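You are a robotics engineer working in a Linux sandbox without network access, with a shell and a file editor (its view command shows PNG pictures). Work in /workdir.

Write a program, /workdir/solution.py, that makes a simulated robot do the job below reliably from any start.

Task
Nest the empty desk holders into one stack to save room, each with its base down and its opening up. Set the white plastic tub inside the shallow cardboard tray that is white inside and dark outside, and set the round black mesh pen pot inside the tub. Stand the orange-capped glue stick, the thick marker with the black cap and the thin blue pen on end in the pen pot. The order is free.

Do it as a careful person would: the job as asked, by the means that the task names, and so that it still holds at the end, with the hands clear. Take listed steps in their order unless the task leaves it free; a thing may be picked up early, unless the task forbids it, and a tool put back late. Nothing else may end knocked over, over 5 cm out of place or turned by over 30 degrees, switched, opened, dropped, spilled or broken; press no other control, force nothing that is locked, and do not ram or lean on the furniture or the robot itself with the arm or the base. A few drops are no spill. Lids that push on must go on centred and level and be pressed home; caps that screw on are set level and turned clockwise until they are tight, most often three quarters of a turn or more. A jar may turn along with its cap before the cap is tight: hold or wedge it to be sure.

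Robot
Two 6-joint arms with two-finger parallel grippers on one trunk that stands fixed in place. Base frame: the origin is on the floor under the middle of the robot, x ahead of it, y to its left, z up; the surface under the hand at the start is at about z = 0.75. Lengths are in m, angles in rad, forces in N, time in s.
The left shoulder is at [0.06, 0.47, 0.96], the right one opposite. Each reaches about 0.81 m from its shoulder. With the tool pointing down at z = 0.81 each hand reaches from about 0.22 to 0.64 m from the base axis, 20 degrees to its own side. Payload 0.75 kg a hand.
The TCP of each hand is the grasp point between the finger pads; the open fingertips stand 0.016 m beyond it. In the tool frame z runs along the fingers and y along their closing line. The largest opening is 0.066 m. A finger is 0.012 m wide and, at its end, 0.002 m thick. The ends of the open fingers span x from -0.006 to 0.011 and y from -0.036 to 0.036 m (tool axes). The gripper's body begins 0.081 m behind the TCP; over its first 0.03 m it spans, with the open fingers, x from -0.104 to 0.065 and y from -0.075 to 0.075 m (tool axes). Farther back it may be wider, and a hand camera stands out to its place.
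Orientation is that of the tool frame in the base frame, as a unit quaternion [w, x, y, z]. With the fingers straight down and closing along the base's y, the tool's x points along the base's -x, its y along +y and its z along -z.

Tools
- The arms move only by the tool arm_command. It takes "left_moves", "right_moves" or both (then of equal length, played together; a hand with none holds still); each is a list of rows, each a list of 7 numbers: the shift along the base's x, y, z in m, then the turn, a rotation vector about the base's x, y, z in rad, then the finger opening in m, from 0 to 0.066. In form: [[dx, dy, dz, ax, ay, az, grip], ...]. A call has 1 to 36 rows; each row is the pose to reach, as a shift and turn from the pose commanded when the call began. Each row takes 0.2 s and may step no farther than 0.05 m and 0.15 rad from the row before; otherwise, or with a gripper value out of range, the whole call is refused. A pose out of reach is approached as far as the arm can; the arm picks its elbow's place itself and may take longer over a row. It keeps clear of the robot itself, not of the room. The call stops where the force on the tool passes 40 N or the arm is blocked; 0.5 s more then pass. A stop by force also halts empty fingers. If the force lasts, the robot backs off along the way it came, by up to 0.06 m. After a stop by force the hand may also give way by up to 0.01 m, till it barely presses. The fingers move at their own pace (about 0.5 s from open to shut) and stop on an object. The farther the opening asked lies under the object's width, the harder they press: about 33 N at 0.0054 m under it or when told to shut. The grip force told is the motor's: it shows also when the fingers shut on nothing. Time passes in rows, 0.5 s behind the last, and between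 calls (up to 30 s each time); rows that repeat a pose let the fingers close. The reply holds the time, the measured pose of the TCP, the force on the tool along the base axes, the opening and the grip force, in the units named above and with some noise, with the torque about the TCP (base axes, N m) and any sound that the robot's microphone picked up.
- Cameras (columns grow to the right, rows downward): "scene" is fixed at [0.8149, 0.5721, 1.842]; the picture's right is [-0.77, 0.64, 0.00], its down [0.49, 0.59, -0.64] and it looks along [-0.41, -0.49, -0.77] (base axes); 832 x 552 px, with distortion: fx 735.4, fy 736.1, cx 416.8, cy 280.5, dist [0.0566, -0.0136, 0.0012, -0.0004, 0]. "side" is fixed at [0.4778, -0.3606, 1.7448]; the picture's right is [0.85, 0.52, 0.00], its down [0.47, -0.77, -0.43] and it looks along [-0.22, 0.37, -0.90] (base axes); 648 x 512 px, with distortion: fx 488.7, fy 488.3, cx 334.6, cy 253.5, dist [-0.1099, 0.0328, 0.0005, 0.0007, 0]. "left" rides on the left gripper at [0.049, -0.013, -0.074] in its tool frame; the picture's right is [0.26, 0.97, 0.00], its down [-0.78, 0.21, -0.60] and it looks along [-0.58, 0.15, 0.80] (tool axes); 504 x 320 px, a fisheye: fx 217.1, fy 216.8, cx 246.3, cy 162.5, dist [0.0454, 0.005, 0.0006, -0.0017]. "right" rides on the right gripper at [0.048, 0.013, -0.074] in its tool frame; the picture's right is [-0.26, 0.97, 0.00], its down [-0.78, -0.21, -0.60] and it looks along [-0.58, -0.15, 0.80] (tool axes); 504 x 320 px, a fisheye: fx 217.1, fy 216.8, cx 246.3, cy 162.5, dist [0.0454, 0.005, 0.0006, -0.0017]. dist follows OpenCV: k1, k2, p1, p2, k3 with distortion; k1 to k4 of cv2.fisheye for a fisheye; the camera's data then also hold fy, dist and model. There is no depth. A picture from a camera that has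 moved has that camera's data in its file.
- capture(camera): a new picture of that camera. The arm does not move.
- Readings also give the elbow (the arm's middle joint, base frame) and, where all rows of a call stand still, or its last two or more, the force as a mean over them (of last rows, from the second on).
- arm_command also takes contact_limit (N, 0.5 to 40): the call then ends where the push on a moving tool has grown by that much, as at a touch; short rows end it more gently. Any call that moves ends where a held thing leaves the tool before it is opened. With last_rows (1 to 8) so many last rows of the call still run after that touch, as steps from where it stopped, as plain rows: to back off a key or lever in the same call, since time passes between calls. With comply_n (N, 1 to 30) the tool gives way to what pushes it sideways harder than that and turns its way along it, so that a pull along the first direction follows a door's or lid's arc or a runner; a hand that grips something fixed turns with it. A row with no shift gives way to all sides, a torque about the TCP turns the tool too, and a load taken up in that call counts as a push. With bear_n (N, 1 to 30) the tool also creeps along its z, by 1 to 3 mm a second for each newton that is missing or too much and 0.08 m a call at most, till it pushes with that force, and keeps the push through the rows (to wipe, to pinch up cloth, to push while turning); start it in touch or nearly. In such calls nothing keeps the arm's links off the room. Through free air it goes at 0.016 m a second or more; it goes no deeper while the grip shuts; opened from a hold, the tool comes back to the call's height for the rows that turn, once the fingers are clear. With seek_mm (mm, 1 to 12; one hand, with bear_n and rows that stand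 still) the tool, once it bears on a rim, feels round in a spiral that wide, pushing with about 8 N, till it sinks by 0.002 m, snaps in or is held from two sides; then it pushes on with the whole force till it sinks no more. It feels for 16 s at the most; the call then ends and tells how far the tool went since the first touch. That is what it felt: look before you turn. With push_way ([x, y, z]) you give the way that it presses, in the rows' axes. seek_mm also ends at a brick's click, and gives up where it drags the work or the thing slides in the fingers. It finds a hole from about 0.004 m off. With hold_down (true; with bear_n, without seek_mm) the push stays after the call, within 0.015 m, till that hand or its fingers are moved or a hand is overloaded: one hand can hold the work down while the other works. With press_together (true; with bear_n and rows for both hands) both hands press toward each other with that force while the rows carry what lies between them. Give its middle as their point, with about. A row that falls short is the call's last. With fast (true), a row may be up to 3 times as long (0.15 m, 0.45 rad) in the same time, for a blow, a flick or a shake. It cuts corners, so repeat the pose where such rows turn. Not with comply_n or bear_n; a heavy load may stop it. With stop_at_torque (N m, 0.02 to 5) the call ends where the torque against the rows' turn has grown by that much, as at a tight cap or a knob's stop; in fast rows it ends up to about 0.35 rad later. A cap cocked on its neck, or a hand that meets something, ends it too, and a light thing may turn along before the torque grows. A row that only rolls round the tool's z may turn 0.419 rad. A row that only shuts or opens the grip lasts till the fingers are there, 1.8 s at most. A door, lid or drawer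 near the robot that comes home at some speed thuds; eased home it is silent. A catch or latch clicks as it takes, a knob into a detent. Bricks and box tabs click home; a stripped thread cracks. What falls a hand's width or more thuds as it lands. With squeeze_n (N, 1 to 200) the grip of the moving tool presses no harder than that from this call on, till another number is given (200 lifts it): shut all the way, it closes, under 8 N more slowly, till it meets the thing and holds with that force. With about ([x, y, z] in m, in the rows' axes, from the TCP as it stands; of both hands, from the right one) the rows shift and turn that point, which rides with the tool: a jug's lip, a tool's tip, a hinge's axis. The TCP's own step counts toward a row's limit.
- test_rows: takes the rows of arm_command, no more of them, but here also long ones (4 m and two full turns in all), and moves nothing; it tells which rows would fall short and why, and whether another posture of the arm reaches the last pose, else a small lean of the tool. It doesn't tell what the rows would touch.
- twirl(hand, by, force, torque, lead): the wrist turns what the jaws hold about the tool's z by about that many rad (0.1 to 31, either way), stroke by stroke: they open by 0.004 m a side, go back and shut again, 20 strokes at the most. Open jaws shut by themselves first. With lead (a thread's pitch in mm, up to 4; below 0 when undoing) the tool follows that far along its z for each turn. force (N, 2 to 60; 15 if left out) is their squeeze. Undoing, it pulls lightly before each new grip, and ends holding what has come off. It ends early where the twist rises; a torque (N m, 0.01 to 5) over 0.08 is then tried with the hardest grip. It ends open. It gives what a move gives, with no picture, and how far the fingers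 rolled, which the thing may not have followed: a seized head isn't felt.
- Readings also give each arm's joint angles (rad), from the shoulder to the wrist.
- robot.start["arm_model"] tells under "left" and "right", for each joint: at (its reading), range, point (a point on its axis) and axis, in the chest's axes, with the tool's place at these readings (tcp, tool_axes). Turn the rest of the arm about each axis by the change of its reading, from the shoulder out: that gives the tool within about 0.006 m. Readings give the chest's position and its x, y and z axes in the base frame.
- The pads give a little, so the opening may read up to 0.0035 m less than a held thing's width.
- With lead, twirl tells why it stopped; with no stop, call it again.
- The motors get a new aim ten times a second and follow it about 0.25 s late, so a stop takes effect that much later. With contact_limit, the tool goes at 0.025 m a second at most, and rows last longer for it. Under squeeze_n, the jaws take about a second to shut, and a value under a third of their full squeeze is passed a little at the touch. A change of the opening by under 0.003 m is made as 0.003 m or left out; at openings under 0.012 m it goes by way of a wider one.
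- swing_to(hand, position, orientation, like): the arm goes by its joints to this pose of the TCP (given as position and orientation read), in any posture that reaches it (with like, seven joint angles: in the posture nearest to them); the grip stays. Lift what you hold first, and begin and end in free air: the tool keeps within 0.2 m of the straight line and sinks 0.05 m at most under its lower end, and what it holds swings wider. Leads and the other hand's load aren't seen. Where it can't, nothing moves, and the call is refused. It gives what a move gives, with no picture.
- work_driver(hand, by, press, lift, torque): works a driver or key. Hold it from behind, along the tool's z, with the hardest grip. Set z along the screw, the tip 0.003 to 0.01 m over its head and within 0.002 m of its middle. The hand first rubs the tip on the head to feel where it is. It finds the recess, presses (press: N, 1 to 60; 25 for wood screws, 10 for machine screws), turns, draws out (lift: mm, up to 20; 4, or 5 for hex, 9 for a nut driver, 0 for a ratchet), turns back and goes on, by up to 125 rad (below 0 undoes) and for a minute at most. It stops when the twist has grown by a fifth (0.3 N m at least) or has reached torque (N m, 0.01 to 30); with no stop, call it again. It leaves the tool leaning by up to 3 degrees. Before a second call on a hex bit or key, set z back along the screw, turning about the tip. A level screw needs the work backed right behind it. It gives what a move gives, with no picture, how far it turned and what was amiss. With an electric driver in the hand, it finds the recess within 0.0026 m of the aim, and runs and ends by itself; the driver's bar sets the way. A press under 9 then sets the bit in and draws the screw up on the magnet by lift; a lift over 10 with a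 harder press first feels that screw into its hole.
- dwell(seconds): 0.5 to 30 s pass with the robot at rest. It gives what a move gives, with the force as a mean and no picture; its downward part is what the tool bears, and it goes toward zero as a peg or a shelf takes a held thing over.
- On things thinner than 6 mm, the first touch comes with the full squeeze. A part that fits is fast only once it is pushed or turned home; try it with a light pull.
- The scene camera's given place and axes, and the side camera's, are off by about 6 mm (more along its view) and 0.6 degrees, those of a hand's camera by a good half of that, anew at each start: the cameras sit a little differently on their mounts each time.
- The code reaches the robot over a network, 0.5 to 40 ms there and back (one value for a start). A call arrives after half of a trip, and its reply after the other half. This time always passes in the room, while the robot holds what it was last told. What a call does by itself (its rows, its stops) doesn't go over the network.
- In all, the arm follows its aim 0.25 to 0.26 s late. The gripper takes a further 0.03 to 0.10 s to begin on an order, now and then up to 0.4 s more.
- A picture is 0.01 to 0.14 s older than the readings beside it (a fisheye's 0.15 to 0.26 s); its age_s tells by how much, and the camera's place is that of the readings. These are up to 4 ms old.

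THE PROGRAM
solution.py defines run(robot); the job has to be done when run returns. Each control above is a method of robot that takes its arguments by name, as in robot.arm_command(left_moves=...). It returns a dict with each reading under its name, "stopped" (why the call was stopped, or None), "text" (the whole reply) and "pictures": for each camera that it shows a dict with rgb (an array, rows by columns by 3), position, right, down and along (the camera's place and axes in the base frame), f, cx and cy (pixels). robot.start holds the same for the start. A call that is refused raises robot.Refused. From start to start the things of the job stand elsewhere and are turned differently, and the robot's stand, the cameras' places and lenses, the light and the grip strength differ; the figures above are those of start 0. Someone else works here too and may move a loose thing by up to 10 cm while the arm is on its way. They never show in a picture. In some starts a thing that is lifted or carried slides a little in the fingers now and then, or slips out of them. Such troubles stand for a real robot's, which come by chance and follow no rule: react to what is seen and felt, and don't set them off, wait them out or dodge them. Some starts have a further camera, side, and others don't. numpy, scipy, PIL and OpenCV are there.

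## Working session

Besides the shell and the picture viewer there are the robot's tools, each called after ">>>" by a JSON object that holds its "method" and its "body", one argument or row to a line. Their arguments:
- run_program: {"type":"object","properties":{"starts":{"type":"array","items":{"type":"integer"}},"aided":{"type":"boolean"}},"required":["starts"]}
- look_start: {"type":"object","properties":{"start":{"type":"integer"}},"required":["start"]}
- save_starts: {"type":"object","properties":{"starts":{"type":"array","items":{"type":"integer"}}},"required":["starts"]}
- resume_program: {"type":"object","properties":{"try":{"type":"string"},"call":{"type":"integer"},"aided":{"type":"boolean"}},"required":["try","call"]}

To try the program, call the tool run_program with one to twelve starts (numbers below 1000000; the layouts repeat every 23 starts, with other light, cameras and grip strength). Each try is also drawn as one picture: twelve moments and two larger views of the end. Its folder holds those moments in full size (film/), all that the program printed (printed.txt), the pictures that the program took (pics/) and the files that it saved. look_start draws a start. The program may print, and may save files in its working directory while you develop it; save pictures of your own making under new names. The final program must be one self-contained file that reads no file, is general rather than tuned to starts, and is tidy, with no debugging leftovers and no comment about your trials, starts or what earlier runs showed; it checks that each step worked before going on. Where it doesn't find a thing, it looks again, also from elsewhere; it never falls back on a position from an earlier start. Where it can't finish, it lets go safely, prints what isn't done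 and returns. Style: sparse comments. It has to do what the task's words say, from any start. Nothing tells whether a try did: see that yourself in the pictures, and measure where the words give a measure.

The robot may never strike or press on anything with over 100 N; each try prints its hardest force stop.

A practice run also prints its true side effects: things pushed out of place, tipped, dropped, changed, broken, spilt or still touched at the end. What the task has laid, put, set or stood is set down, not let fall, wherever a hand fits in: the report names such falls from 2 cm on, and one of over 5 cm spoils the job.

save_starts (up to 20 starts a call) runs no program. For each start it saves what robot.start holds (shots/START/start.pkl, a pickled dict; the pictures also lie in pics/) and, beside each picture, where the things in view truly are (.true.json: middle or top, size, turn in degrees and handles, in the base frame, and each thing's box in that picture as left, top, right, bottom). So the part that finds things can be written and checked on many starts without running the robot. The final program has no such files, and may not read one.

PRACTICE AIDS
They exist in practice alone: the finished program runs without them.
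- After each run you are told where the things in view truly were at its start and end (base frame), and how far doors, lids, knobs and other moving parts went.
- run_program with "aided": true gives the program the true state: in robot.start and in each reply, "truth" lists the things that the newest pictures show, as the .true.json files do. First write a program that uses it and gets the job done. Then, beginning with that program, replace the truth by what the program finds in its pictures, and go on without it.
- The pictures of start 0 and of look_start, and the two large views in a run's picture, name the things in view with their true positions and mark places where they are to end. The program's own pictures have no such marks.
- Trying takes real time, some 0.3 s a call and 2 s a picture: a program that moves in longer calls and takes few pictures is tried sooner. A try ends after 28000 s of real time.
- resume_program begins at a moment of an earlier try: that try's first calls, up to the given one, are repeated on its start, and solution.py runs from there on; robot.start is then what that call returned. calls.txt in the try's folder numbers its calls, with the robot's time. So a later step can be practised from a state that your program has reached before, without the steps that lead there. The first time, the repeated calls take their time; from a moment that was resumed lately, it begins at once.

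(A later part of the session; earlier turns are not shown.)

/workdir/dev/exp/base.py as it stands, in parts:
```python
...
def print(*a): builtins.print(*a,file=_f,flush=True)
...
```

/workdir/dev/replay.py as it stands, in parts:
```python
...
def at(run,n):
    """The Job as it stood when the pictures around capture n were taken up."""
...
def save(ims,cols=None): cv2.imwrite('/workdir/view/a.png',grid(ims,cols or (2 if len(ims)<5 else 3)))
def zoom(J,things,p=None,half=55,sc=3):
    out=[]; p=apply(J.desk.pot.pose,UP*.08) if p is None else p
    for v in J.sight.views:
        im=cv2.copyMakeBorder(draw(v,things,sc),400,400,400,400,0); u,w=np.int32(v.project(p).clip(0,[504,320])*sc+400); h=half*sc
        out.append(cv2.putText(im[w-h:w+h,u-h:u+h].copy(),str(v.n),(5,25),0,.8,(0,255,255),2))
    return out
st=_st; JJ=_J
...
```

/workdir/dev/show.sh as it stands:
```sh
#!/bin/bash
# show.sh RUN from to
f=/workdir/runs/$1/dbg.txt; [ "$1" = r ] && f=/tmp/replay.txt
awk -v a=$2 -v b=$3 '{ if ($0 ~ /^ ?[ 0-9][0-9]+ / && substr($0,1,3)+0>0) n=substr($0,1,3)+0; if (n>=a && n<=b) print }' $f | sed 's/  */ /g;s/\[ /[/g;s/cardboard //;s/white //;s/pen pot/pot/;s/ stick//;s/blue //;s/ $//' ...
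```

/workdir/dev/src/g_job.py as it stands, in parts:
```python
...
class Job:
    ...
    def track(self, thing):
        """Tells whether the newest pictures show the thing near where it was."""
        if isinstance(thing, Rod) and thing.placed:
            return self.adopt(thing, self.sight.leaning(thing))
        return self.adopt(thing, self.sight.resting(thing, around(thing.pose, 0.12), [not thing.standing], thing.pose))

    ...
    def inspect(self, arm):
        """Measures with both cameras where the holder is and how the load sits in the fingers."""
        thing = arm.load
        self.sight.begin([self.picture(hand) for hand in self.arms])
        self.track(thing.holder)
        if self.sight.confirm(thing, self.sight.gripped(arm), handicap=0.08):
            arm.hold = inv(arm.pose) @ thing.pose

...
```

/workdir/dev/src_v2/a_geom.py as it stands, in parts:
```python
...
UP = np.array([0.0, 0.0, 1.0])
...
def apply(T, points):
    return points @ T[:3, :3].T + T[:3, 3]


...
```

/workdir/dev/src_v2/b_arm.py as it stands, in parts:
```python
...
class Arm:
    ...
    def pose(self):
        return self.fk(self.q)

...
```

>>> {"method": "run_program", "body": {
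  "starts": [74,75,76,77,78,79],
  "aided": true
}}

```text
start 74: the program ran to its end; ended at 397 s after 213 calls; force stops 0; side effects: none; picture: runs/012_start74/film.png
truly, at the start (base frame, m): white tub middle [0.486, -0.205, 0.8], turned -174.0 degrees; cardboard tray top [0.496, -0.003, 0.751], turned -84.0 degrees; pen pot middle [0.223, 0.237, 0.799], turned -62.0 degrees; white tub top [0.486, -0.205, 0.753], turned -174.0 degrees; glue stick middle [0.339, 0.153, 0.798], turned -70.0 degrees; pen pot top [0.223, 0.237, 0.754], turned -62.0 degrees; marker pen middle [0.609, 0.216, 0.759], turned -170.0 degrees; pen middle [0.353, 0.278, 0.755], turned 116.0 degrees; rubber stamp middle [0.49, 0.398, 0.789], turned -94.0 degrees; loose job slip middle [0.297, 0.464, 0.751], its own corners [[0.257, 0.514, 0.75], [0.264, 0.409, 0.75], [0.337, 0.414, 0.75], [0.33, 0.519, 0.75]], 100% lying open; ink pad middle [0.449, 0.503, 0.757], turned -82.0 degrees; cardboard tray middle [0.487, -0.002, 0.773], turned -84.0 degrees; ink pad lid middle [0.522, 0.514, 0.755], turned to 178.0 degrees (shut 0.0, open 178.0); slip pad middle [0.62, 0.311, 0.754], turned -79.0 degrees; loose order slip middle [0.607, 0.48, 0.75], its own corners [[0.564, 0.528, 0.75], [0.576, 0.424, 0.75], [0.65, 0.433, 0.75], [0.637, 0.537, 0.75]], 100% lying open
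truly, at the end (base frame, m): white tub middle [0.447, 0.005, 0.802], turned -177.0 degrees; cardboard tray top [0.496, -0.003, 0.751], turned -84.0 degrees; pen pot middle [0.408, 0.004, 0.804], turned -42.0 degrees; white tub top [0.447, 0.005, 0.754], turned -177.0 degrees; glue stick middle [0.411, -0.01, 0.807], turned -63.0 degrees; pen pot top [0.408, 0.004, 0.759], turned -42.0 degrees; marker pen middle [0.402, 0.022, 0.826], turned 4.0 degrees; pen middle [0.39, 0.019, 0.826], turned 80.0 degrees; loose job slip middle [0.297, 0.464, 0.751], its own corners [[0.257, 0.514, 0.75], [0.264, 0.409, 0.75], [0.337, 0.414, 0.75], [0.33, 0.519, 0.75]], 100% lying open; ink pad middle [0.449, 0.503, 0.757], turned -82.0 degrees; rubber stamp middle [0.49, 0.398, 0.789], turned -94.0 degrees; paper scrap middle [0.504, -0.461, 0.752], turned 166.0 degrees; ink pad lid middle [0.522, 0.514, 0.755], turned to 178.0 degrees (shut 0.0, open 178.0); paper scrap middle [0.525, -0.475, 0.751], turned -124.0 degrees; paper scrap middle [0.527, -0.452, 0.753], turned -165.0 degrees; paper scrap middle [0.519, -0.413, 0.752], turned -175.0 degrees
truly, parts that move: ink pad lid turns from 0 (shut) to 178 (open) degrees: 178 at the start, 178 to 178 on the way, 178 at the end; staple magazine slides from 0 (shut) to 60 (open) mm: 0 at the start, 0 to 0 on the way, 0 at the end; stapler arm turns from 0 (shut) to 5 (open) degrees: -0 at the start, -0 to -0 on the way, -0 at the end; staple carrier turns from 0 (shut) to 10 (open) degrees: -0 at the start, -0 to -0 on the way, -0 at the end; punch lever turns from 0 (shut) to 17 (open) degrees: -0 at the start, -0 to -0 on the way, -0 at the end; punch pins slides from 0 (shut) to 9 (open) mm: -0 at the start, -0 to -0 on the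 way, -0 at the end

start 75: the program ran to its end; ended at 480 s after 263 calls; force stops 1, the hardest at 45 N; side effects: none; picture: runs/012_start75/film.png
truly, at the start (base frame, m): white tub middle [0.462, -0.169, 0.8], turned -177.0 degrees; cardboard tray top [0.48, 0.033, 0.751], turned -87.0 degrees; pen pot middle [0.281, 0.237, 0.799], turned -124.0 degrees; white tub top [0.462, -0.169, 0.753], turned -177.0 degrees; glue stick middle [0.515, 0.273, 0.798], turned 84.0 degrees; pen pot top [0.281, 0.237, 0.754], turned -124.0 degrees; marker pen middle [0.53, 0.214, 0.759], turned 21.0 degrees; pen middle [0.392, 0.377, 0.755], turned -5.0 degrees; paper scrap middle [0.489, -0.46, 0.751], turned -127.0 degrees; paper scrap middle [0.469, -0.446, 0.752], turned 163.0 degrees; third printed page middle [0.367, -0.845, 0.75], its own corners [[0.466, -0.662, 0.75], [0.25, -0.673, 0.75], [0.268, -1.028, 0.754], [0.483, -1.018, 0.752]], 100% lying open; second printed page middle [0.369, -0.847, 0.751], its own corners [[0.47, -0.665, 0.75], [0.254, -0.673, 0.75], [0.268, -1.029, 0.754], [0.484, -1.021, 0.752]], 100% lying open; first printed page middle [0.368, -0.848, 0.751], its own corners [[0.468, -0.666, 0.751], [0.253, -0.675, 0.751], [0.268, -1.03, 0.755], [0.484, -1.021, 0.753]], 100% lying open; paper scrap middle [0.492, -0.437, 0.753], turned -168.0 degrees; loose job slip middle [0.304, 0.488, 0.751], its own corners [[0.266, 0.539, 0.75], [0.268, 0.434, 0.75], [0.342, 0.436, 0.75], [0.34, 0.541, 0.75]], 100% lying open; rubber stamp middle [0.493, 0.434, 0.789], turned -97.0 degrees
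truly, at the end (base frame, m): white tub middle [0.435, 0.005, 0.802], turned -179.0 degrees; cardboard tray top [0.48, 0.032, 0.751], turned -87.0 degrees; pen pot middle [0.395, 0.007, 0.804], turned -163.0 degrees; white tub top [0.435, 0.005, 0.754], turned -179.0 degrees; glue stick middle [0.401, -0.005, 0.807], turned 34.0 degrees; pen pot top [0.395, 0.007, 0.759], turned -163.0 degrees; marker pen middle [0.535, 0.207, 0.759], turned 22.0 degrees; pen middle [0.408, 0.014, 0.819], turned 137.0 degrees; loose job slip middle [0.304, 0.488, 0.751], its own corners [[0.266, 0.539, 0.75], [0.268, 0.434, 0.75], [0.342, 0.436, 0.75], [0.34, 0.541, 0.75]], 100% lying open; ink pad middle [0.456, 0.541, 0.757], turned -85.0 degrees; rubber stamp middle [0.493, 0.434, 0.789], turned -97.0 degrees; paper scrap middle [0.469, -0.446, 0.752], turned 163.0 degrees; paper scrap middle [0.489, -0.46, 0.751], turned -127.0 degrees; paper scrap middle [0.492, -0.437, 0.753], turned -168.0 degrees; paper scrap middle [0.486, -0.399, 0.752], turned -178.0 degrees; ink pad lid middle [0.53, 0.548, 0.755], turned to 178.0 degrees (shut 0.0, open 178.0)
truly, parts that move: stapler arm turns from 0 (shut) to 5 (open) degrees: -0 at the start, -0 to -0 on the way, -0 at the end; ink pad lid turns from 0 (shut) to 178 (open) degrees: 178 at the start, 178 to 178 on the way, 178 at the end; punch lever turns from 0 (shut) to 17 (open) degrees: -0 at the start, -0 to -0 on the way, -0 at the end
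Setback: the marker didn't come to rest in the pen pot.
Setback: the marker didn't come to rest in the pen pot.
Setback: the marker didn't come to rest in the pen pot.
Setback: the marker is out of reach.
Setback: the marker is out of reach.
Setback: the marker is out of reach.
Setback: the left arm was stopped.
Setback: the marker is out of reach.
Setback: the marker is out of reach.
Setback: the marker is out of reach.
Setback: the marker is out of reach.
Setback: the marker is out of reach.
Setback: the marker is out of reach.
Not done: the marker isn't seen in the pen pot.

start 76: the program ran to its end; ended at 440 s after 232 calls; force stops 0; side effects: none; picture: runs/012_start76/film.png
truly, at the start (base frame, m): white tub middle [0.392, -0.231, 0.8], turned 179.0 degrees; cardboard tray top [0.426, -0.031, 0.751], turned -91.0 degrees; pen pot middle [0.356, 0.249, 0.799], turned -8.0 degrees; white tub top [0.392, -0.231, 0.753], turned 179.0 degrees; glue stick middle [0.485, 0.279, 0.798], turned -54.0 degrees; pen pot top [0.356, 0.249, 0.754], turned -8.0 degrees; marker pen middle [0.574, 0.131, 0.759], turned -7.0 degrees; pen middle [0.432, 0.259, 0.755], turned -91.0 degrees; rubber stamp middle [0.469, 0.368, 0.789], turned -101.0 degrees; cardboard tray middle [0.418, -0.028, 0.773], turned -91.0 degrees; loose job slip middle [0.285, 0.422, 0.751], its own corners [[0.251, 0.476, 0.75], [0.245, 0.371, 0.75], [0.319, 0.367, 0.75], [0.325, 0.472, 0.75]], 100% lying open; slip pad middle [0.587, 0.266, 0.754], turned -86.0 degrees; ink pad middle [0.441, 0.477, 0.757], turned -89.0 degrees; loose order slip middle [0.595, 0.4, 0.75], its own corners [[0.558, 0.453, 0.75], [0.558, 0.348, 0.75], [0.631, 0.348, 0.75], [0.632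, 0.453, 0.75]], 100% lying open; ink pad lid middle [0.515, 0.479, 0.755], turned to 178.0 degrees (shut 0.0, open 178.0); paper scrap middle [0.399, -0.476, 0.752], turned 178.0 degrees
truly, at the end (base frame, m): white tub middle [0.396, -0.024, 0.802], turned 179.0 degrees; cardboard tray top [0.426, -0.031, 0.751], turned -91.0 degrees; pen pot middle [0.359, -0.028, 0.804], turned -46.0 degrees; white tub top [0.396, -0.024, 0.754], turned 179.0 degrees; glue stick middle [0.366, -0.038, 0.807], turned -78.0 degrees; pen pot top [0.359, -0.028, 0.759], turned -46.0 degrees; marker pen middle [0.345, -0.009, 0.826], turned -114.0 degrees; pen middle [0.34, -0.051, 0.83], turned 157.0 degrees; paper scrap middle [0.378, -0.521, 0.752], turned 159.0 degrees; paper scrap middle [0.402, -0.515, 0.753], turned -172.0 degrees; paper scrap middle [0.397, -0.537, 0.751], turned -131.0 degrees; paper scrap middle [0.399, -0.476, 0.752], turned 178.0 degrees; loose job slip middle [0.285, 0.422, 0.751], its own corners [[0.251, 0.476, 0.75], [0.245, 0.371, 0.75], [0.319, 0.367, 0.75], [0.325, 0.472, 0.75]], 100% lying open; ink pad middle [0.441, 0.477, 0.757], turned -89.0 degrees; rubber stamp middle [0.469, 0.368, 0.789], turned -101.0 degrees; ink pad lid middle [0.515, 0.479, 0.755], turned to 178.0 degrees (shut 0.0, open 178.0)
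truly, parts that move: ink pad lid turns from 0 (shut) to 178 (open) degrees: 178 at the start, 178 to 178 on the way, 178 at the end; stapler arm turns from 0 (shut) to 5 (open) degrees: -0 at the start, -0 to -0 on the way, -0 at the end; staple magazine slides from 0 (shut) to 60 (open) mm: 0 at the start, 0 to 0 on the way, 0 at the end; punch lever turns from 0 (shut) to 17 (open) degrees: -0 at the start, -0 to -0 on the way, -0 at the end; punch pins slides from 0 (shut) to 9 (open) mm: -0 at the start, -0 to -0 on the way, -0 at the end

start 77: the program ran to its end; ended at 388 s after 205 calls; force stops 0; side effects: none; picture: runs/012_start77/film.png
truly, at the start (base frame, m): white tub middle [0.388, -0.231, 0.8], turned 178.0 degrees; cardboard tray top [0.425, -0.032, 0.751], turned -92.0 degrees; pen pot middle [0.305, 0.272, 0.799], turned -58.0 degrees; white tub top [0.388, -0.231, 0.753], turned 178.0 degrees; glue stick middle [0.52, 0.259, 0.798], turned 81.0 degrees; pen pot top [0.305, 0.272, 0.754], turned -58.0 degrees; marker pen middle [0.52, 0.146, 0.759], turned 19.0 degrees; pen middle [0.424, 0.321, 0.755], turned 94.0 degrees; cardboard tray middle [0.417, -0.029, 0.773], turned -92.0 degrees; rubber stamp middle [0.475, 0.366, 0.789], turned -102.0 degrees; slip pad middle [0.591, 0.262, 0.754], turned -87.0 degrees; loose job slip middle [0.293, 0.462, 0.751], its own corners [[0.26, 0.517, 0.75], [0.253, 0.413, 0.75], [0.327, 0.407, 0.75], [0.334, 0.512, 0.75]], 100% lying open; ink pad middle [0.449, 0.476, 0.757], turned -90.0 degrees; ink pad lid middle [0.523, 0.476, 0.755], turned to 178.0 degrees (shut 0.0, open 178.0); loose order slip middle [0.603, 0.436, 0.75], its own corners [[0.567, 0.489, 0.75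], [0.565, 0.384, 0.75], [0.639, 0.382, 0.75], [0.641, 0.487, 0.75]], 100% lying open; paper scrap middle [0.392, -0.437, 0.752], turned 177.0 degrees
truly, at the end (base frame, m): white tub middle [0.4, -0.023, 0.802], turned 177.0 degrees; cardboard tray top [0.425, -0.031, 0.751], turned -92.0 degrees; pen pot middle [0.362, -0.022, 0.804], turned -111.0 degrees; white tub top [0.4, -0.023, 0.754], turned 177.0 degrees; glue stick middle [0.365, -0.027, 0.807], turned 67.0 degrees; pen pot top [0.362, -0.022, 0.759], turned -111.0 degrees; marker pen middle [0.524, 0.136, 0.758], turned 23.0 degrees; pen middle [0.35, -0.021, 0.819], turned 62.0 degrees; paper scrap middle [0.37, -0.482, 0.752], turned 158.0 degrees; loose job slip middle [0.293, 0.462, 0.751], its own corners [[0.26, 0.517, 0.75], [0.253, 0.413, 0.75], [0.327, 0.407, 0.75], [0.334, 0.512, 0.75]], 100% lying open; paper scrap middle [0.389, -0.499, 0.751], turned -132.0 degrees; paper scrap middle [0.394, -0.476, 0.753], turned -173.0 degrees; paper scrap middle [0.392, -0.437, 0.752], turned 177.0 degrees; ink pad middle [0.449, 0.476, 0.757], turned -90.0 degrees; rubber stamp middle [0.475, 0.366, 0.789], turned -102.0 degrees; stapler arm middle [0.553, -0.581, 0.79], turned to -0.0 degrees (shut 0.0, open 5.0)
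truly, parts that move: ink pad lid turns from 0 (shut) to 178 (open) degrees: 178 at the start, 178 to 178 on the way, 178 at the end; stapler arm turns from 0 (shut) to 5 (open) degrees: -0 at the start, -0 to -0 on the way, -0 at the end; punch lever turns from 0 (shut) to 17 (open) degrees: -0 at the start, -0 to -0 on the way, -0 at the end
Setback: the fingers missed the marker.
Setback: the marker is out of reach.
Setback: the marker is out of reach.
Setback: the marker is out of reach.
Setback: the marker is out of reach.
Setback: the marker is out of reach.
Setback: the marker is out of reach.
Setback: the marker is out of reach.
Setback: the marker is out of reach.
Setback: the marker is out of reach.
Setback: the marker is out of reach.
Setback: the marker is out of reach.
Not done: the marker isn't seen in the pen pot.

start 78: the program ran to its end; ended at 675 s after 337 calls; force stops 0; side effects: none; picture: runs/012_start78/film.png
truly, at the start (base frame, m): white tub middle [0.42, -0.197, 0.8], turned 178.0 degrees; cardboard tray top [0.456, 0.002, 0.751], turned -92.0 degrees; pen pot middle [0.243, 0.333, 0.799], turned 82.0 degrees; white tub top [0.42, -0.197, 0.753], turned 178.0 degrees; glue stick middle [0.361, 0.303, 0.798], turned -109.0 degrees; pen pot top [0.243, 0.333, 0.754], turned 82.0 degrees; marker pen middle [0.593, 0.188, 0.759], turned -22.0 degrees; pen middle [0.441, 0.276, 0.755], turned 104.0 degrees; cardboard tray middle [0.448, 0.005, 0.773], turned -92.0 degrees; rubber stamp middle [0.503, 0.401, 0.789], turned -102.0 degrees; loose job slip middle [0.322, 0.504, 0.751], its own corners [[0.288, 0.559, 0.75], [0.281, 0.454, 0.75], [0.355, 0.449, 0.75], [0.362, 0.554, 0.75]], 100% lying open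; ink pad middle [0.477, 0.511, 0.757], turned -90.0 degrees; slip pad middle [0.621, 0.297, 0.754], turned -87.0 degrees
truly, at the end (base frame, m): white tub middle [0.431, 0.008, 0.802], turned 178.0 degrees; cardboard tray top [0.456, 0.002, 0.751], turned -92.0 degrees; pen pot middle [0.39, 0.005, 0.804], turned 125.0 degrees; white tub top [0.431, 0.008, 0.754], turned 178.0 degrees; glue stick middle [0.388, -0.005, 0.807], turned -130.0 degrees; pen pot top [0.39, 0.005, 0.759], turned 125.0 degrees; marker pen middle [0.391, 0.024, 0.826], turned -123.0 degrees; pen middle [0.378, 0.027, 0.827], turned 75.0 degrees; loose job slip middle [0.322, 0.504, 0.751], its own corners [[0.288, 0.559, 0.75], [0.281, 0.454, 0.75], [0.355, 0.449, 0.75], [0.362, 0.554, 0.75]], 100% lying open; paper scrap middle [0.404, -0.44, 0.752], turned 158.0 degrees; paper scrap middle [0.423, -0.456, 0.751], turned -132.0 degrees; paper scrap middle [0.428, -0.433, 0.753], turned -173.0 degrees; ink pad middle [0.477, 0.511, 0.757], turned -90.0 degrees; paper scrap middle [0.426, -0.395, 0.752], turned 177.0 degrees; rubber stamp middle [0.503, 0.401, 0.789], turned -102.0 degrees; stapler arm middle [0.588, -0.537, 0.79], turned to -0.0 degrees (shut 0.0, open 5.0)
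truly, parts that move: ink pad lid turns from 0 (shut) to 178 (open) degrees: 178 at the start, 178 to 178 on the way, 178 at the end; stapler arm turns from 0 (shut) to 5 (open) degrees: -0 at the start, -0 to -0 on the way, -0 at the end; staple carrier turns from 0 (shut) to 10 (open) degrees: -0 at the start, -0 to -0 on the way, -0 at the end; staple magazine slides from 0 (shut) to 60 (open) mm: 0 at the start, 0 to 0 on the way, 0 at the end; punch lever turns from 0 (shut) to 17 (open) degrees: -0 at the start, -0 to -0 on the way, -0 at the end; punch pins slides from 0 (shut) to 9 (open) mm: -0 at the start, -0 to -0 on the way, -0 at the end
Setback: the marker slipped out of the fingers.
Setback: the fingers missed the marker.
Setback: the marker wasn't found.
Setback: the marker wasn't found.
Setback: the marker wasn't found.
Setback: the marker wasn't found.
Setback: the marker wasn't found.
Setback: the marker wasn't found.
Not done: the marker isn't seen in the pen pot.

start 79: the program ran to its end; ended at 415 s after 230 calls; force stops 0; side effects: none; picture: runs/012_start79/film.png
truly, at the start (base frame, m): white tub middle [0.409, -0.273, 0.8], turned 172.0 degrees; cardboard tray top [0.421, 0.007, 0.751], turned 89.0 degrees; pen pot middle [0.311, 0.297, 0.799], turned -100.0 degrees; white tub top [0.409, -0.273, 0.753], turned 172.0 degrees; glue stick middle [0.388, 0.257, 0.798], turned 73.0 degrees; pen pot top [0.311, 0.297, 0.754], turned -100.0 degrees; marker pen middle [0.479, 0.18, 0.759], turned 177.0 degrees; pen middle [0.51, 0.27, 0.755], turned -63.0 degrees; cardboard tray middle [0.43, 0.004, 0.773], turned 89.0 degrees; rubber stamp middle [0.483, 0.385, 0.789], turned -101.0 degrees; loose job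 slip middle [0.299, 0.44, 0.751], its own corners [[0.265, 0.494, 0.75], [0.26, 0.39, 0.75], [0.334, 0.386, 0.75], [0.339, 0.491, 0.75]], 100% lying open; slip pad middle [0.602, 0.283, 0.754], turned -86.0 degrees; ink pad middle [0.455, 0.494, 0.757], turned -89.0 degrees; ink pad lid middle [0.529, 0.496, 0.755], turned to 178.0 degrees (shut 0.0, open 178.0)
truly, at the end (base frame, m): white tub middle [0.412, 0.012, 0.802], turned 180.0 degrees; cardboard tray top [0.421, 0.007, 0.751], turned 89.0 degrees; pen pot middle [0.371, 0.011, 0.804], turned -87.0 degrees; white tub top [0.412, 0.012, 0.754], turned 180.0 degrees; glue stick middle [0.372, -0.003, 0.807], turned -13.0 degrees; pen pot top [0.371, 0.011, 0.759], turned -87.0 degrees; marker pen middle [0.362, 0.027, 0.826], turned -130.0 degrees; pen middle [0.373, 0.036, 0.826], turned 124.0 degrees; paper scrap middle [0.398, -0.502, 0.752], turned 159.0 degrees; loose job slip middle [0.299, 0.44, 0.751], its own corners [[0.265, 0.494, 0.75], [0.26, 0.39, 0.75], [0.334, 0.386, 0.75], [0.339, 0.491, 0.75]], 100% lying open; paper scrap middle [0.417, -0.518, 0.751], turned -131.0 degrees; paper scrap middle [0.422, -0.495, 0.753], turned -172.0 degrees; paper scrap middle [0.419, -0.457, 0.752], turned 178.0 degrees; ink pad middle [0.455, 0.494, 0.757], turned -89.0 degrees; rubber stamp middle [0.483, 0.385, 0.789], turned -101.0 degrees; ink pad lid middle [0.529, 0.496, 0.755], turned to 178.0 degrees (shut 0.0, open 178.0)
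truly, parts that move: ink pad lid turns from 0 (shut) to 178 (open) degrees: 178 at the start, 178 to 178 on the way, 178 at the end; stapler arm turns from 0 (shut) to 5 (open) degrees: -0 at the start, -0 to -0 on the way, -0 at the end; staple magazine slides from 0 (shut) to 60 (open) mm: 0 at the start, 0 to 0 on the way, 0 at the end; staple carrier turns from 0 (shut) to 10 (open) degrees: -0 at the start, -0 to -0 on the way, -0 at the end; punch lever turns from 0 (shut) to 17 (open) degrees: -0 at the start, -0 to -0 on the way, -0 at the end
Setback: the blue pen wasn't found.
```

```bash
cd /workdir/dev; for s in 75 77 78 79; do echo "## $s"; grep "TROUBLE\|===\|STOP" ../runs/012_start$s/dbg.txt | sed 's/  */ /g' | cut -c1-70 | uniq | head -14; done; ./show.sh 012_start75 124 175 150
```

```text
## 75
 32 fetch === white tub
 62 fetch === pen pot
 93 fetch === glue stick
125 fetch === marker
152 TROUBLE deliver the marker didn't come to rest in the pen pot
165 TROUBLE deliver the marker didn't come to rest in the pen pot
178 TROUBLE deliver the marker didn't come to rest in the pen pot
198 fetch === marker
198 TROUBLE fetch the marker is out of reach
198 fetch === marker
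198 TROUBLE fetch the marker is out of reach
198 fetch === marker
198 TROUBLE fetch the marker is out of reach
198 fetch === blue pen
## 77
 32 fetch === white tub
 63 fetch === pen pot
 96 fetch === glue stick
127 fetch === marker
140 TROUBLE fetch the fingers missed the marker
149 fetch === marker
149 TROUBLE fetch the marker is out of reach
149 fetch === marker
149 TROUBLE fetch the marker is out of reach
149 fetch === marker
149 TROUBLE fetch the marker is out of reach
149 fetch === marker
149 TROUBLE fetch the marker is out of reach
149 fetch === marker
## 78
 32 fetch === white tub
 63 fetch === pen pot
 95 fetch === glue stick
127 fetch === marker
142 STOP stopped in row 8 (left hand): the held thing left the tool; t
143 TROUBLE go the marker slipped out of the fingers
152 fetch === marker
169 TROUBLE fetch the fingers missed the marker
177 fetch === marker
222 TROUBLE find the marker wasn't found
230 TROUBLE find the marker wasn't found
238 TROUBLE find the marker wasn't found
238 fetch === blue pen
288 review ===
## 79
 32 fetch === white tub
 63 fetch === pen pot
 95 fetch === glue stick
127 fetch === marker
165 fetch === blue pen
213 TROUBLE find the blue pen wasn't found
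221 review ===
125 track True pot @[395 10 805] lean 0 sup 1.40/1.57 err [1 2 1] tilt 0
125 track True glue @[402 -1 810] lean 2 sup 1.24/1.50 err [1 2 3] tilt 0
125 fetch === marker
125 best_grasp 7.9 [480 202 775] h-18 t27 camlow
125 best_grasp None
126 go l [473 219 832] h-18 t27 camlow e[-1 0 -2] 0.8d w39.4
127 track True marker @[531 214 758] lean 90 sup 0.87/1.00 err [1 0 -1] tilt 0
127 best_grasp 8.4 [480 202 775] h-18 t27 camlow
128 slide l [476 212 811] h-18 t27 camlow e[0 -2 1] 0.4d w39.4
129 track True marker @[532 214 758] lean 90 sup 0.88/1.00 err [2 0 -1] tilt 0
129 best_grasp 9.0 [481 201 775] h-18 t27 camlow
130 slide l [478 210 804] h-18 t27 camlow e[0 1 1] 0.2d w39.4
132 advance l [480 203 783] h-18 t27 camlow e[1 0 3] 0.6d w39.4 lag[2, 3]
136 advance l [483 195 756] h-18 t27 camlow e[2 2 19] 1.6d w39.4 TOUCH lag[0, 2, 7]
138 slide l [486 197 816] h-19 t29 camlow e[0 -1 3] 0.3d w15.6
139 go r [252 13 1031] h-3 t45 camlow e[0 -1 -1] 0.6d w66.0
140 go l [381 30 1008] h-99 t62 camhi e[1 0 -1] 0.7d w15.3
142 track True pot @[391 7 804] lean 0 sup 0.79/0.88 err [-4 0 0] tilt 0
142 inspect True marker @[382 20 955] lean 9 sup 0.80/0.94 err [3 0 -1] tilt 84 hold [-41 -1 35] [-0.94, -0.01, 0.34]
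143 slide l [376 29 993] h-99 t64 camhi e[0 0 2] 0.2d w15.3
145 track True pot @[390 8 804] lean 0 sup 0.73/0.88 err [-5 1 0] tilt 0
145 inspect True marker @[374 16 944] lean 7 sup 0.63/0.82 err [3 0 0] tilt 87 hold [-41 -1 34] [-0.94, -0.01, 0.33]
146 slide l [376 28 991] h-99 t65 camhi e[0 0 1] 0.3d w15.3
149 advance l [376 28 886] h-99 t65 camhi e[2 -3 84] 1.8d w15.6 TOUCH lag[-1, 13]
151 track True pot @[389 8 804] lean 0 sup 0.64/0.88 err [-5 1 0] tilt 0
151 inspect True marker @[376 13 917] lean 7 sup 0.46/0.82 err [3 -1 -2] tilt 86 hold [-43 -1 33] [-0.96, -0.01, 0.29]
152 slide l [376 28 991] h-99 t65 camhi e[0 1 -3] 0.6d w15.6
152 TROUBLE deliver the marker didn't come to rest in the pot
153 go l [371 22 1010] h-100 t67 camhi e[1 -2 1] 0.5d w15.6
155 track True pot @[389 8 804] lean 0 sup 0.76/0.88 err [-6 1 0] tilt 0
155 inspect True marker @[371 7 959] lean 6 sup 0.80/0.94 err [3 0 -2] tilt 87 hold [-43 -1 32] [-0.96, -0.02, 0.29]
156 slide l [370 22 994] h-100 t67 camhi e[-2 0 1] 0.5d w15.6
158 track True pot @[389 8 804] lean 0 sup 0.72/0.88 err [-6 1 0] tilt 0
158 inspect True marker @[366 8 942] lean 5 sup 0.55/0.82 err [3 0 -1] tilt 88 hold [-43 -1 32] [-0.96, -0.02, 0.29]
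159 slide l [370 21 992] h-100 t67 camhi e[0 1 -4] 0.6d w15.6
162 advance l [370 21 886] h-100 t67 camhi e[1 -2 83] 1.8d w15.6 TOUCH lag[1, 15]
164 track True pot @[389 8 804] lean 0 sup 0.69/0.88 err [-6 1 0] tilt 0
164 inspect True marker @[368 7 919] lean 8 sup 0.57/0.88 err [1 0 -1] tilt 86 hold [-42 0 30] [-0.97, -0.0, 0.24]
165 slide l [370 21 992] h-100 t67 camhi e[-1 1 -3] 0.3d w15.6
165 TROUBLE deliver the marker didn't come to rest in the pot
166 go l [369 23 1008] h-85 t70 camhi e[1 0 0] 0.2d w15.6
168 track True pot @[389 8 804] lean 0 sup 0.75/0.88 err [-6 1 0] tilt 0
168 inspect True marker @[373 8 956] lean 6 sup 0.68/0.94 err [3 -1 -2] tilt 87 hold [-43 -1 31] [-0.97, -0.01, 0.25]
169 slide l [368 23 993] h-85 t70 camhi e[1 0 0] 0.2d w15.6
171 track True pot @[389 8 804] lean 0 sup 0.72/0.88 err [-6 1 0] tilt 0
171 inspect True marker @[371 10 942] lean 5 sup 0.58/0.76 err [2 0 -1] tilt 87 hold [-44 -1 30] [-0.96, -0.01, 0.27]
172 slide l [369 21 992] h-85 t69 camhi e[-1 0 -2] 0.3d w15.6
175 advance l [369 21 886] h-85 t69 camhi e[0 -2 84] 2.2d w15.6 TOUCH lag[1, 14]
```

```bash
cd /workdir/dev; cat > /tmp/t.py <<'EOF'
import sys; sys.path.insert(0,'/workdir/dev')
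from replay import *
ims=[]
for n in map(int,sys.argv[2:]):
    J=at(sys.argv[1],n); arm=next((a for a in J.arms if a.load),None); D=J.desk
    if arm and len(J.sight.views)==2: J.inspect(arm)
    ims+=zoom(J,[D.pot,*D.rods],p=apply(D.pot.pose,UP*.11),half=60,sc=3)
save(ims,4)
EOF
cp /tmp/t.py z.py; python3 z.py 012_start75 124 144 150 163
```

```text
(no output)
```

View /workdir/view/a.png

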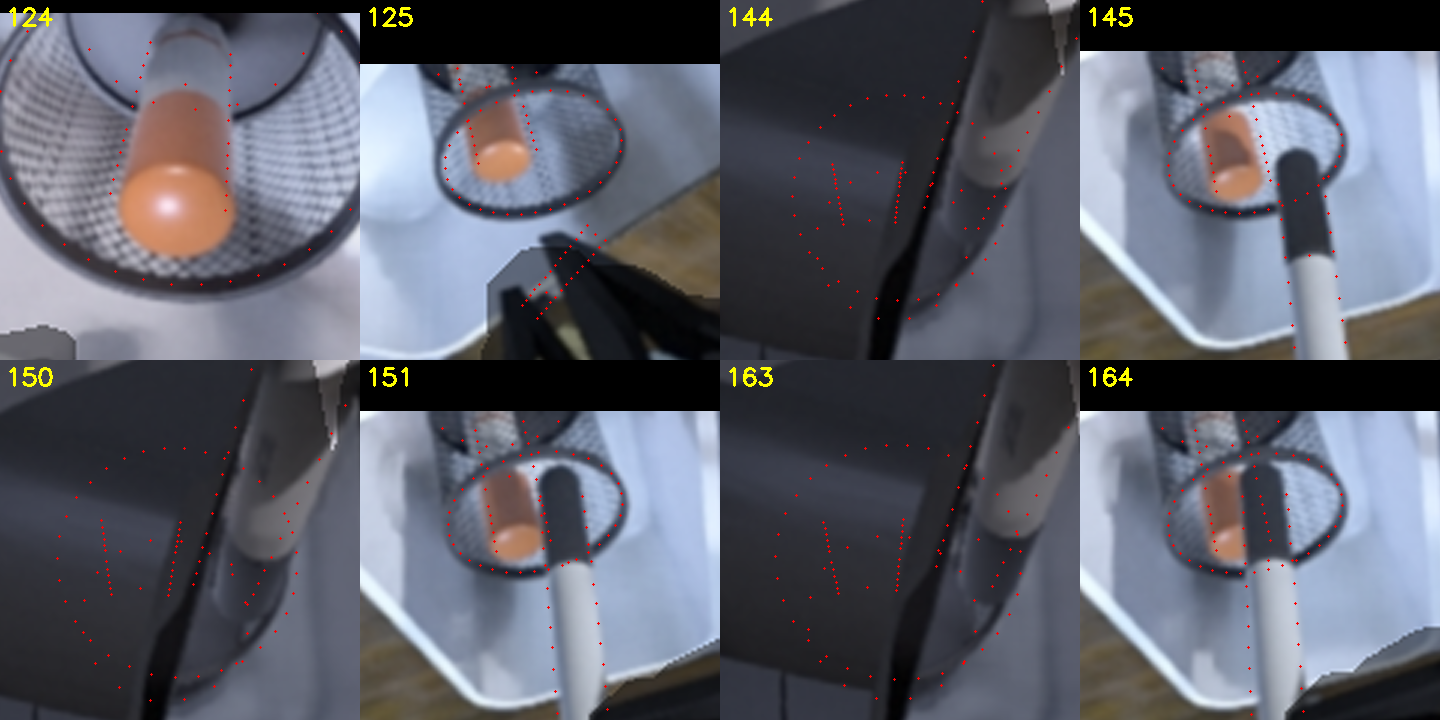

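```bash
cd /workdir/dev; ./show.sh 012_start77 127 149 150 | head -24; echo; ./show.sh 012_start78 127 232 130 | grep -v " go [lr]"
```

```text
127 track True pot @[363 -17 805] lean 0 sup 1.40/1.61 err [1 4 1] tilt 0
127 track True glue @[367 -23 809] lean 2 sup 1.16/1.46 err [2 4 2] tilt 0
127 fetch === marker
127 best_grasp 16.3 [466 139 775] h-18 t27 camlow
127 best_grasp None
128 go l [460 156 832] h-18 t27 camlow e[2 -2 -2] 0.5d w39.2
129 track True marker @[519 151 758] lean 90 sup 0.87/1.00 err [-1 5 -1] tilt 0
129 best_grasp 16.4 [468 139 775] h-19 t27 camlow
130 slide l [464 150 811] h-19 t27 camlow e[-2 3 0] 0.6d w39.2
131 track True marker @[519 151 758] lean 90 sup 0.87/1.00 err [-1 5 -1] tilt 0
131 best_grasp 16.2 [468 139 775] h-19 t27 camlow
132 slide l [465 147 804] h-19 t27 camlow e[3 -1 3] 0.3d w39.2
134 advance l [467 141 783] h-19 t27 camlow e[0 -1 3] 0.2d w39.2 lag[0, 3]
137 advance l [470 133 756] h-19 t27 camlow e[0 2 22] 1.1d w39.2 TOUCH lag[2, 5]
140 TROUBLE fetch the fingers missed the marker
140 find marker
141 go r [300 -520 1080] h0 t0 camlow e[-3 1 2] 0.2d w66.0
142 go l [467 203 1030] h-35 t15 camlow e[-1 0 -5] 0.4d w66.0
144 go l [393 106 1003] h25 t30 camlow e[2 -3 3] 0.2d w66.0
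146 go l [543 282 1003] h-95 t30 camlow e[-2 2 -6] 0.4d w66.0
148 go l [411 299 962] h-50 t45 camlow e[2 0 4] 0.5d w66.0
149 track True pot @[363 -12 804] lean 0 sup 1.42/1.62 err [1 9 0] tilt 0
149 seek True marker @[522 141 758] lean 90 sup 3.73/4.00 err [-2 5 0] tilt 54
149 find marker @[522 141 758] lean 90 sup 3.73/4.00 err [-2 5 0] tilt 54

127 track True pot @[387 4 804] lean 0 sup 1.22/1.33 err [-3 -1 0] tilt 0
127 track True glue @[386 -6 809] lean 1 sup 0.96/1.49 err [-2 -1 2] tilt 0
127 fetch === marker
127 best_grasp 2.1 [544 207 770] h-23 t28 camlow
129 track True marker @[594 185 758] lean 90 sup 0.89/1.00 err [1 -3 -1] tilt 0
129 best_grasp 2.3 [546 206 770] h-23 t28 camlow
130 slide l [546 206 808] h-23 t28 camlow e[0 1 -1] 0.2d w39.1
131 track True marker @[594 185 758] lean 90 sup 0.91/1.00 err [1 -3 -1] tilt 0
131 best_grasp 2.1 [546 205 770] h-23 t28 camlow
132 slide l [546 205 800] h-23 t28 camlow e[-1 -1 1] 0.3d w39.1
134 advance l [546 205 778] h-23 t28 camlow e[0 -2 1] 0.6d w39.1 lag[0, 1]
138 advance l [546 205 750] h-23 t28 camlow e[2 -3 19] 1.1d w39.1 TOUCH lag[1, 2, 7]
140 slide l [547 202 809] h-24 t29 camlow e[0 -1 2] 0.5d w15.6
142 STOP stopped in row 8 (left hand): the held thing left the tool; the commanded pose is now the measured one
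143 TROUBLE go the marker slipped out of the fingers
143 find marker
152 track True pot @[390 6 804] lean 0 sup 1.17/1.27 err [0 1 0] tilt 0
152 seek True marker @[518 220 758] lean 90 sup 2.04/2.41 err [-1 -2 -1] tilt 18
152 find marker @[518 220 758] lean 90 sup 2.04/2.41 err [-1 -2 -1] tilt 18
152 fetch === marker
152 best_grasp 3.7 [473 248 776] h-50 t39 camlow
154 track True marker @[485 237 758] lean 90 sup 0.85/0.86 err [-34 15 -1] tilt 18
154 best_grasp 8.5 [435 254 775] h-7 t45 camlow
155 best_grasp 6.0 [435 254 775] h-7 t45 camlow
155 best_grasp None
157 track True marker @[484 236 758] lean 90 sup 0.84/0.96 err [-35 14 -1] tilt 18
157 best_grasp 5.5 [434 254 775] h-7 t45 camlow
158 slide l [429 243 812] h-7 t45 camlow e[0 1 0] 0.5d w39.5
159 track True marker @[485 237 758] lean 90 sup 0.85/1.00 err [-34 15 -1] tilt 18
159 best_grasp 5.7 [435 254 775] h-7 t45 camlow
160 slide l [431 246 804] h-7 t45 camlow e[-2 -1 -2] 0.2d w39.5
162 advance l [434 252 783] h-7 t45 camlow e[-1 0 0] 0.5d w39.5 lag[-1, 0]
166 advance l [437 260 756] h-7 t45 camlow e[-2 -6 17] 0.4d w39.1 TOUCH lag[1, 2, 6]
169 TROUBLE fetch the fingers missed the marker
169 find marker
177 track True pot @[388 5 804] lean 0 sup 1.08/1.17 err [-2 0 0] tilt 0
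177 seek True marker @[518 219 758] lean 90 sup 3.64/4.00 err [-1 -3 -1] tilt 18
177 find marker @[518 219 758] lean 90 sup 3.64/4.00 err [-1 -3 -1] tilt 18
177 fetch === marker
177 best_grasp 3.7 [474 247 776] h-49 t39 camlow
179 track True marker @[520 220 758] lean 90 sup 0.85/1.00 err [1 -2 -1] tilt 18
179 best_grasp 3.6 [475 247 776] h-49 t39 camlow
180 slide l [480 258 812] h-49 t39 camlow e[0 1 -1] 0.2d w39.9
181 track True marker @[520 220 758] lean 90 sup 0.84/1.00 err [1 -2 -1] tilt 18
181 best_grasp 3.5 [475 248 776] h-49 t39 camlow
182 slide l [479 256 804] h-49 t39 camlow e[-1 1 -4] 0.7d w39.9
184 advance l [476 250 783] h-49 t39 camlow e[-1 1 -2] 0.6d w39.9 lag[0, -2]
187 advance l [473 242 757] h-49 t39 camlow e[4 5 18] 0.4d w39.9 TOUCH lag[0, 5]
189 slide l [476 247 814] h-50 t39 camlow e[3 -1 2] 0.5d w15.6
194 track True pot @[387 3 804] lean 0 sup 0.52/0.52 err [-3 -2 0] tilt 0
194 inspect True marker @[388 29 957] lean 1 sup 0.45/0.82 err [-4 -4 3] tilt 92 hold [-29 0 42] [-0.81, -0.0, 0.59]
195 slide l [372 30 989] h-25 t54 camhi e[0 0 2] 0.2d w15.6
197 track True pot @[387 2 804] lean 0 sup 0.50/0.52 err [-3 -3 0] tilt 0
197 inspect True marker @[386 23 943] lean 1 sup 0.51/0.76 err [-3 -4 3] tilt 92 hold [-29 0 41] [-0.8, -0.0, 0.6]
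198 slide l [373 29 987] h-25 t53 camhi e[-1 0 -1] 0.3d w15.6
204 advance l [373 29 882] h-25 t53 camhi e[0 0 0] 0.2d w15.6 lag[4, 0, 0, -3, 0, 0]
207 advance l [373 29 850] h-25 t53 camhi e[0 -2 27] 0.8d w15.6 TOUCH lag[2, 8]
209 track True pot @[388 3 804] lean 0 sup 0.67/0.71 err [-2 -2 0] tilt 0
209 inspect False marker @[387 21 830] lean 1 sup 0.00/0.35 err [-3 -4 4] tilt 91 hold [-29 0 41] [-0.8, -0.0, 0.6]
213 track True pot @[388 4 804] lean 0 sup 0.65/0.90 err [-2 -1 0] tilt 0
213 track False marker @[388 21 830] lean 1 sup 0.32/0.76 err [-3 -4 4] tilt 90
213 find marker
222 track True pot @[387 3 804] lean 1 sup 2.64/3.75 err [-3 -2 0] tilt 0
222 seek False marker @[388 21 830] lean 1 sup 1.11/2.62 err [-3 -4 4] tilt 90
222 TROUBLE find the marker wasn't found
222 find marker
230 track True pot @[387 3 804] lean 1 sup 2.60/3.70 err [-3 -2 0] tilt 0
230 seek False marker @[388 21 830] lean 1 sup 0.98/2.46 err [-3 -4 4] tilt 90
230 TROUBLE find the marker wasn't found
230 find marker
```

```bash
cd /workdir/dev; cat > /tmp/t.py <<'EOF'
import sys; sys.path.insert(0,'/workdir/dev')
from replay import *
J=at('012_start78',154); m=J.desk.marker; a=zoom(J,[m],p=m.pose[:3,3],half=90,sc=2)
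ev=J.sight.evidence
def e(x): v=ev(x); print(st(x),round(v,2)); return v
J.sight.evidence=e
J.track(m); a+=zoom(J,[m],p=m.pose[:3,3],half=90,sc=2)
J=at('012_start78',159); m=J.desk.marker; J.track(m); a+=zoom(J,[m],p=m.pose[:3,3],half=90,sc=2)
J=at('012_start78',213); m=J.desk.marker; J.track(J.desk.pot); J.track(m); a+=zoom(J,[m],half=60,sc=3)[1:]
J=at('012_start78',222); m=J.desk.marker; J.track(J.desk.pot); J.track(m); a+=zoom(J,[m],half=60,sc=3)
save(a,4)
EOF
python3 /tmp/t.py
```

```text
marker @[520 220 758] lean 90 sup 0.84/1.00 err [ 1 -2 -1] tilt 18 0.38
marker @[485 237 758] lean 90 sup 0.85/0.86 err [-34  15  -1] tilt 18 0.45
marker @[520 220 758] lean 90 sup 0.84/1.00 err [ 1 -2 -1] tilt 18 0.38
marker @[520 220 758] lean 90 sup 0.84/1.00 err [ 1 -2 -1] tilt 18 0.38
```

View /workdir/view/a.png

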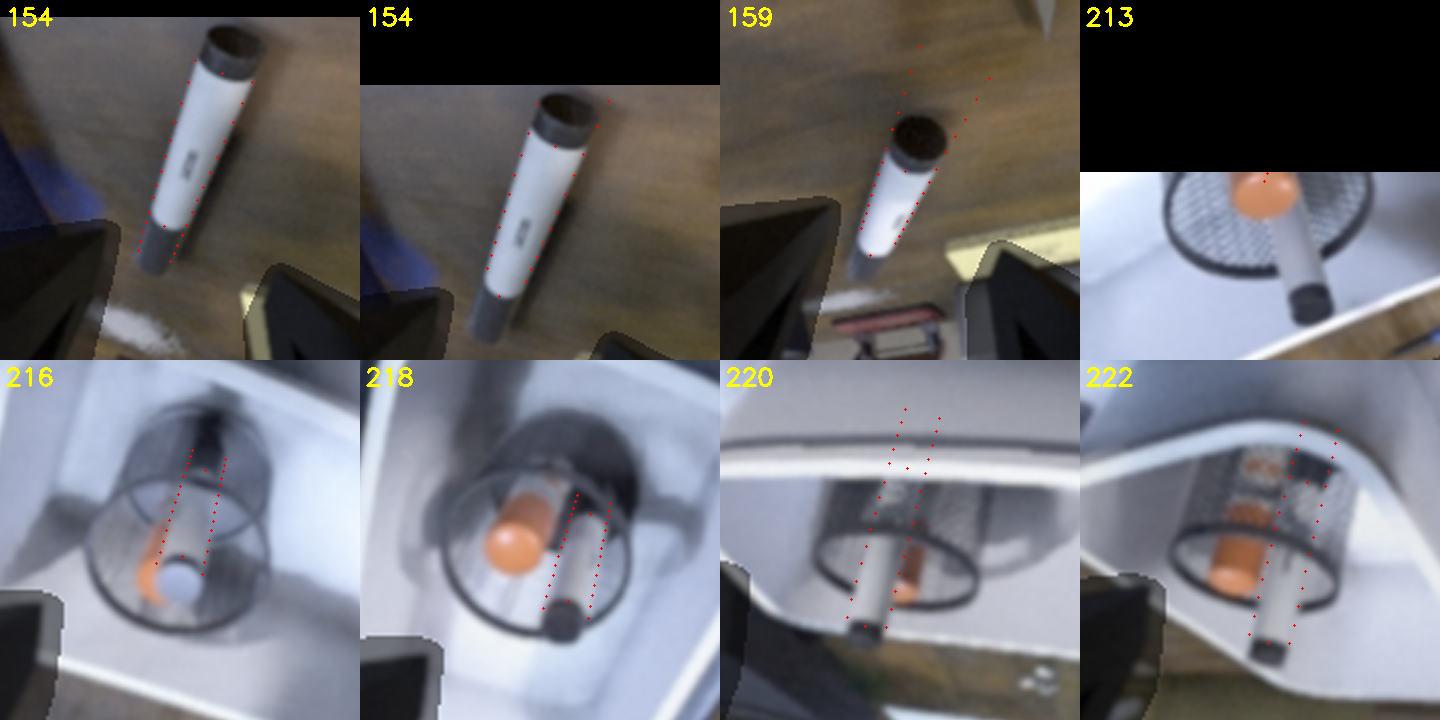

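```bash
cd /workdir/dev; n=$(grep STOP ../runs/012_start75/dbg.txt | head -1 | cut -c1-3); ./show.sh 012_start75 $((n-22)) $((n+4)) 170; echo; ./show.sh 012_start79 198 222 130 | grep -v " go [lr]"
```

```text
187 advance l [486 196 758] h-19 t28 camlow e[3 0 17] 1.0d w15.6 TOUCH lag[1, 1, 1, 0, 2, 8]
189 find marker
190 go r [300 -520 1080] h0 t0 camlow e[-1 0 -1] 0.3d w66.0
191 go l [494 270 1030] h-43 t15 camlow e[-1 1 -2] 0.5d w65.6
193 go l [469 184 1030] h32 t15 camlow e[1 0 -1] 0.3d w65.6
195 go l [363 266 962] h-13 t45 camlow e[1 0 -1] 0.3d w65.6
197 go l [546 394 962] h-88 t45 camlow e[-1 -1 1] 0.4d w65.6
198 track True pot @[394 12 804] lean 0 sup 1.21/1.33 err [0 5 0] tilt 0
198 seek True marker @[535 207 758] lean 90 sup 3.71/4.00 err [0 0 -1] tilt 18
198 find marker @[535 207 758] lean 90 sup 3.71/4.00 err [0 0 -1] tilt 18
198 fetch === marker
198 best_grasp None
198 best_grasp None
198 TROUBLE fetch the marker is out of reach
198 fetch === marker
198 best_grasp None
198 best_grasp None
198 TROUBLE fetch the marker is out of reach
198 fetch === marker
198 best_grasp None
198 best_grasp None
198 TROUBLE fetch the marker is out of reach
198 fetch === pen
198 best_grasp 2.2 [345 381 773] h13 t30 camlow
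199 go l [344 370 832] h13 t30 camlow e[0 -2 0] 0.3d w31.6
200 track True pen @[391 379 755] lean 90 sup 0.78/1.00 err [-1 2 0] tilt 0
200 best_grasp 2.4 [343 381 773] h12 t30 camlow
201 slide l [343 374 810] h12 t30 camlow e[0 0 0] 0.4d w31.6
202 track True pen @[392 379 755] lean 90 sup 0.79/1.00 err [0 2 0] tilt 0
202 best_grasp 2.3 [344 381 773] h12 t30 camlow
203 slide l [344 376 802] h12 t30 camlow e[0 1 -1] 0.3d w31.6
205 advance l [344 379 781] h12 t30 camlow e[0 1 1] 0.3d w31.6 lag[-1, 1]
208 STOP stopped in row 13 (left hand): the force on the tool passed its limit at 45 N (the readings are from after the stop); the commanded pose is now the me
208 TROUBLE advance the left arm was stopped
208 fetch === pen
208 best_grasp 2.2 [344 381 773] h12 t30 camlow
209 go l [343 370 832] h12 t30 camlow e[0 0 -1] 0.2d w31.6
210 track True pen @[392 378 755] lean 90 sup 0.78/1.00 err [0 1 0] tilt 0
210 best_grasp 2.3 [344 380 773] h13 t30 camlow
211 slide l [343 373 810] h13 t30 camlow e[1 0 1] 0.2d w31.6
212 track True pen @[392 379 755] lean 90 sup 0.78/1.00 err [0 2 0] tilt 0
212 best_grasp 2.3 [344 381 773] h13 t30 camlow

198 advance l [393 33 857] h-116 t70 camhi e[0 -1 19] 0.8d w7.8 TOUCH lag[1, 2, 7]
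200 track True pot @[372 13 804] lean 0 sup 0.49/0.69 err [1 2 0] tilt 0
200 inspect False pen @[388 20 826] lean 1 sup 0.00/0.48 err [2 2 -4] tilt 90 hold [-43 -1 30] [0.94, 0.01, -0.34]
204 track True pot @[369 13 804] lean 0 sup 0.46/0.62 err [-2 2 0] tilt 0
204 track False pen @[388 20 826] lean 1 sup 0.00/0.59 err [15 -16 0] tilt 97
204 find pen
213 track True pot @[371 12 804] lean 1 sup 2.22/3.79 err [0 1 0] tilt 0
213 seek False pen @[388 20 826] lean 1 sup 0.18/2.58 err [15 -16 0] tilt 97
213 TROUBLE find the pen wasn't found
213 find pen
221 track True pot @[371 13 804] lean 0 sup 2.36/3.70 err [0 2 0] tilt 0
221 seek True pen @[388 20 826] lean 1 sup 0.12/2.33 err [15 -16 0] tilt 97
221 find pen @[388 20 826] lean 1 sup 0.12/2.33 err [15 -16 0] tilt 97
221 review ===
```

```bash
cd /workdir/dev; cat q2.py | head -30; python3 q2.py 012_start75 205 206 207 208 | cut -c1-220; python3 z.py 012_start79 199 203 213
```

```text
import pickle,sys,numpy as np
np.set_printoptions(precision=1,suppress=True,linewidth=200)
L=pickle.load(open(f'/workdir/runs/{sys.argv[1]}/log.pkl','rb'))
for k in map(int,sys.argv[2:]):
    n,kw,r=L[k]; p=L[k-1][2]; a='left' if 'left_moves' in kw else 'right'
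    if n!='arm_command': print(k,n); continue
    M=np.array(kw[a+'_moves']); print(k,kw.get('contact_limit'),'rows',len(M),'cmd',M[0,:3]*1e3,M[-1,:3]*1e3,'went',(np.array(r[a+'_position'])-p[a+'_position'])*1e3,'F',p[a+'_ft_force'],'->',r[a+'_ft_force'],f"dt {r['t']-p['t']:.1f}",(r['stopped'] or '')[:110])
205 None rows 7 cmd [ 0.3  1.6 -1.2] [ 1.2  2.5 -9.2] went [ 0.6  2.4 -8.9] F [-0.3, -1.6, 5.4] -> [-1.3, -0.1, 5.4] dt 1.9 
206 None rows 9 cmd [-0.4  0.3 -1.2] [-0.4  0.9 -6.4] went [ 0.  -0.4 -6.4] F [-1.3, -0.1, 5.4] -> [2.1, -1.6, 5.0] dt 2.3 
207 None rows 7 cmd [ 0.8 -0.2 -0.9] [ 1.9  1.1 -4.6] went [-0.1  0.4 -2.8] F [2.1, -1.6, 5.0] -> [-10.9, 2.5, 20.5] dt 1.9 
208 None rows 13 cmd [ 1.4 -0.8  1.4] [ 6.6 -2.  -1.2] went [ 4.  -0.4  0. ] F [-10.9, 2.5, 20.5] -> [-5.0, 3.6, 10.2] dt 3.3 stopped in row 13 (left hand): the force on the tool passed its limit at 45 N (the readings ar
```

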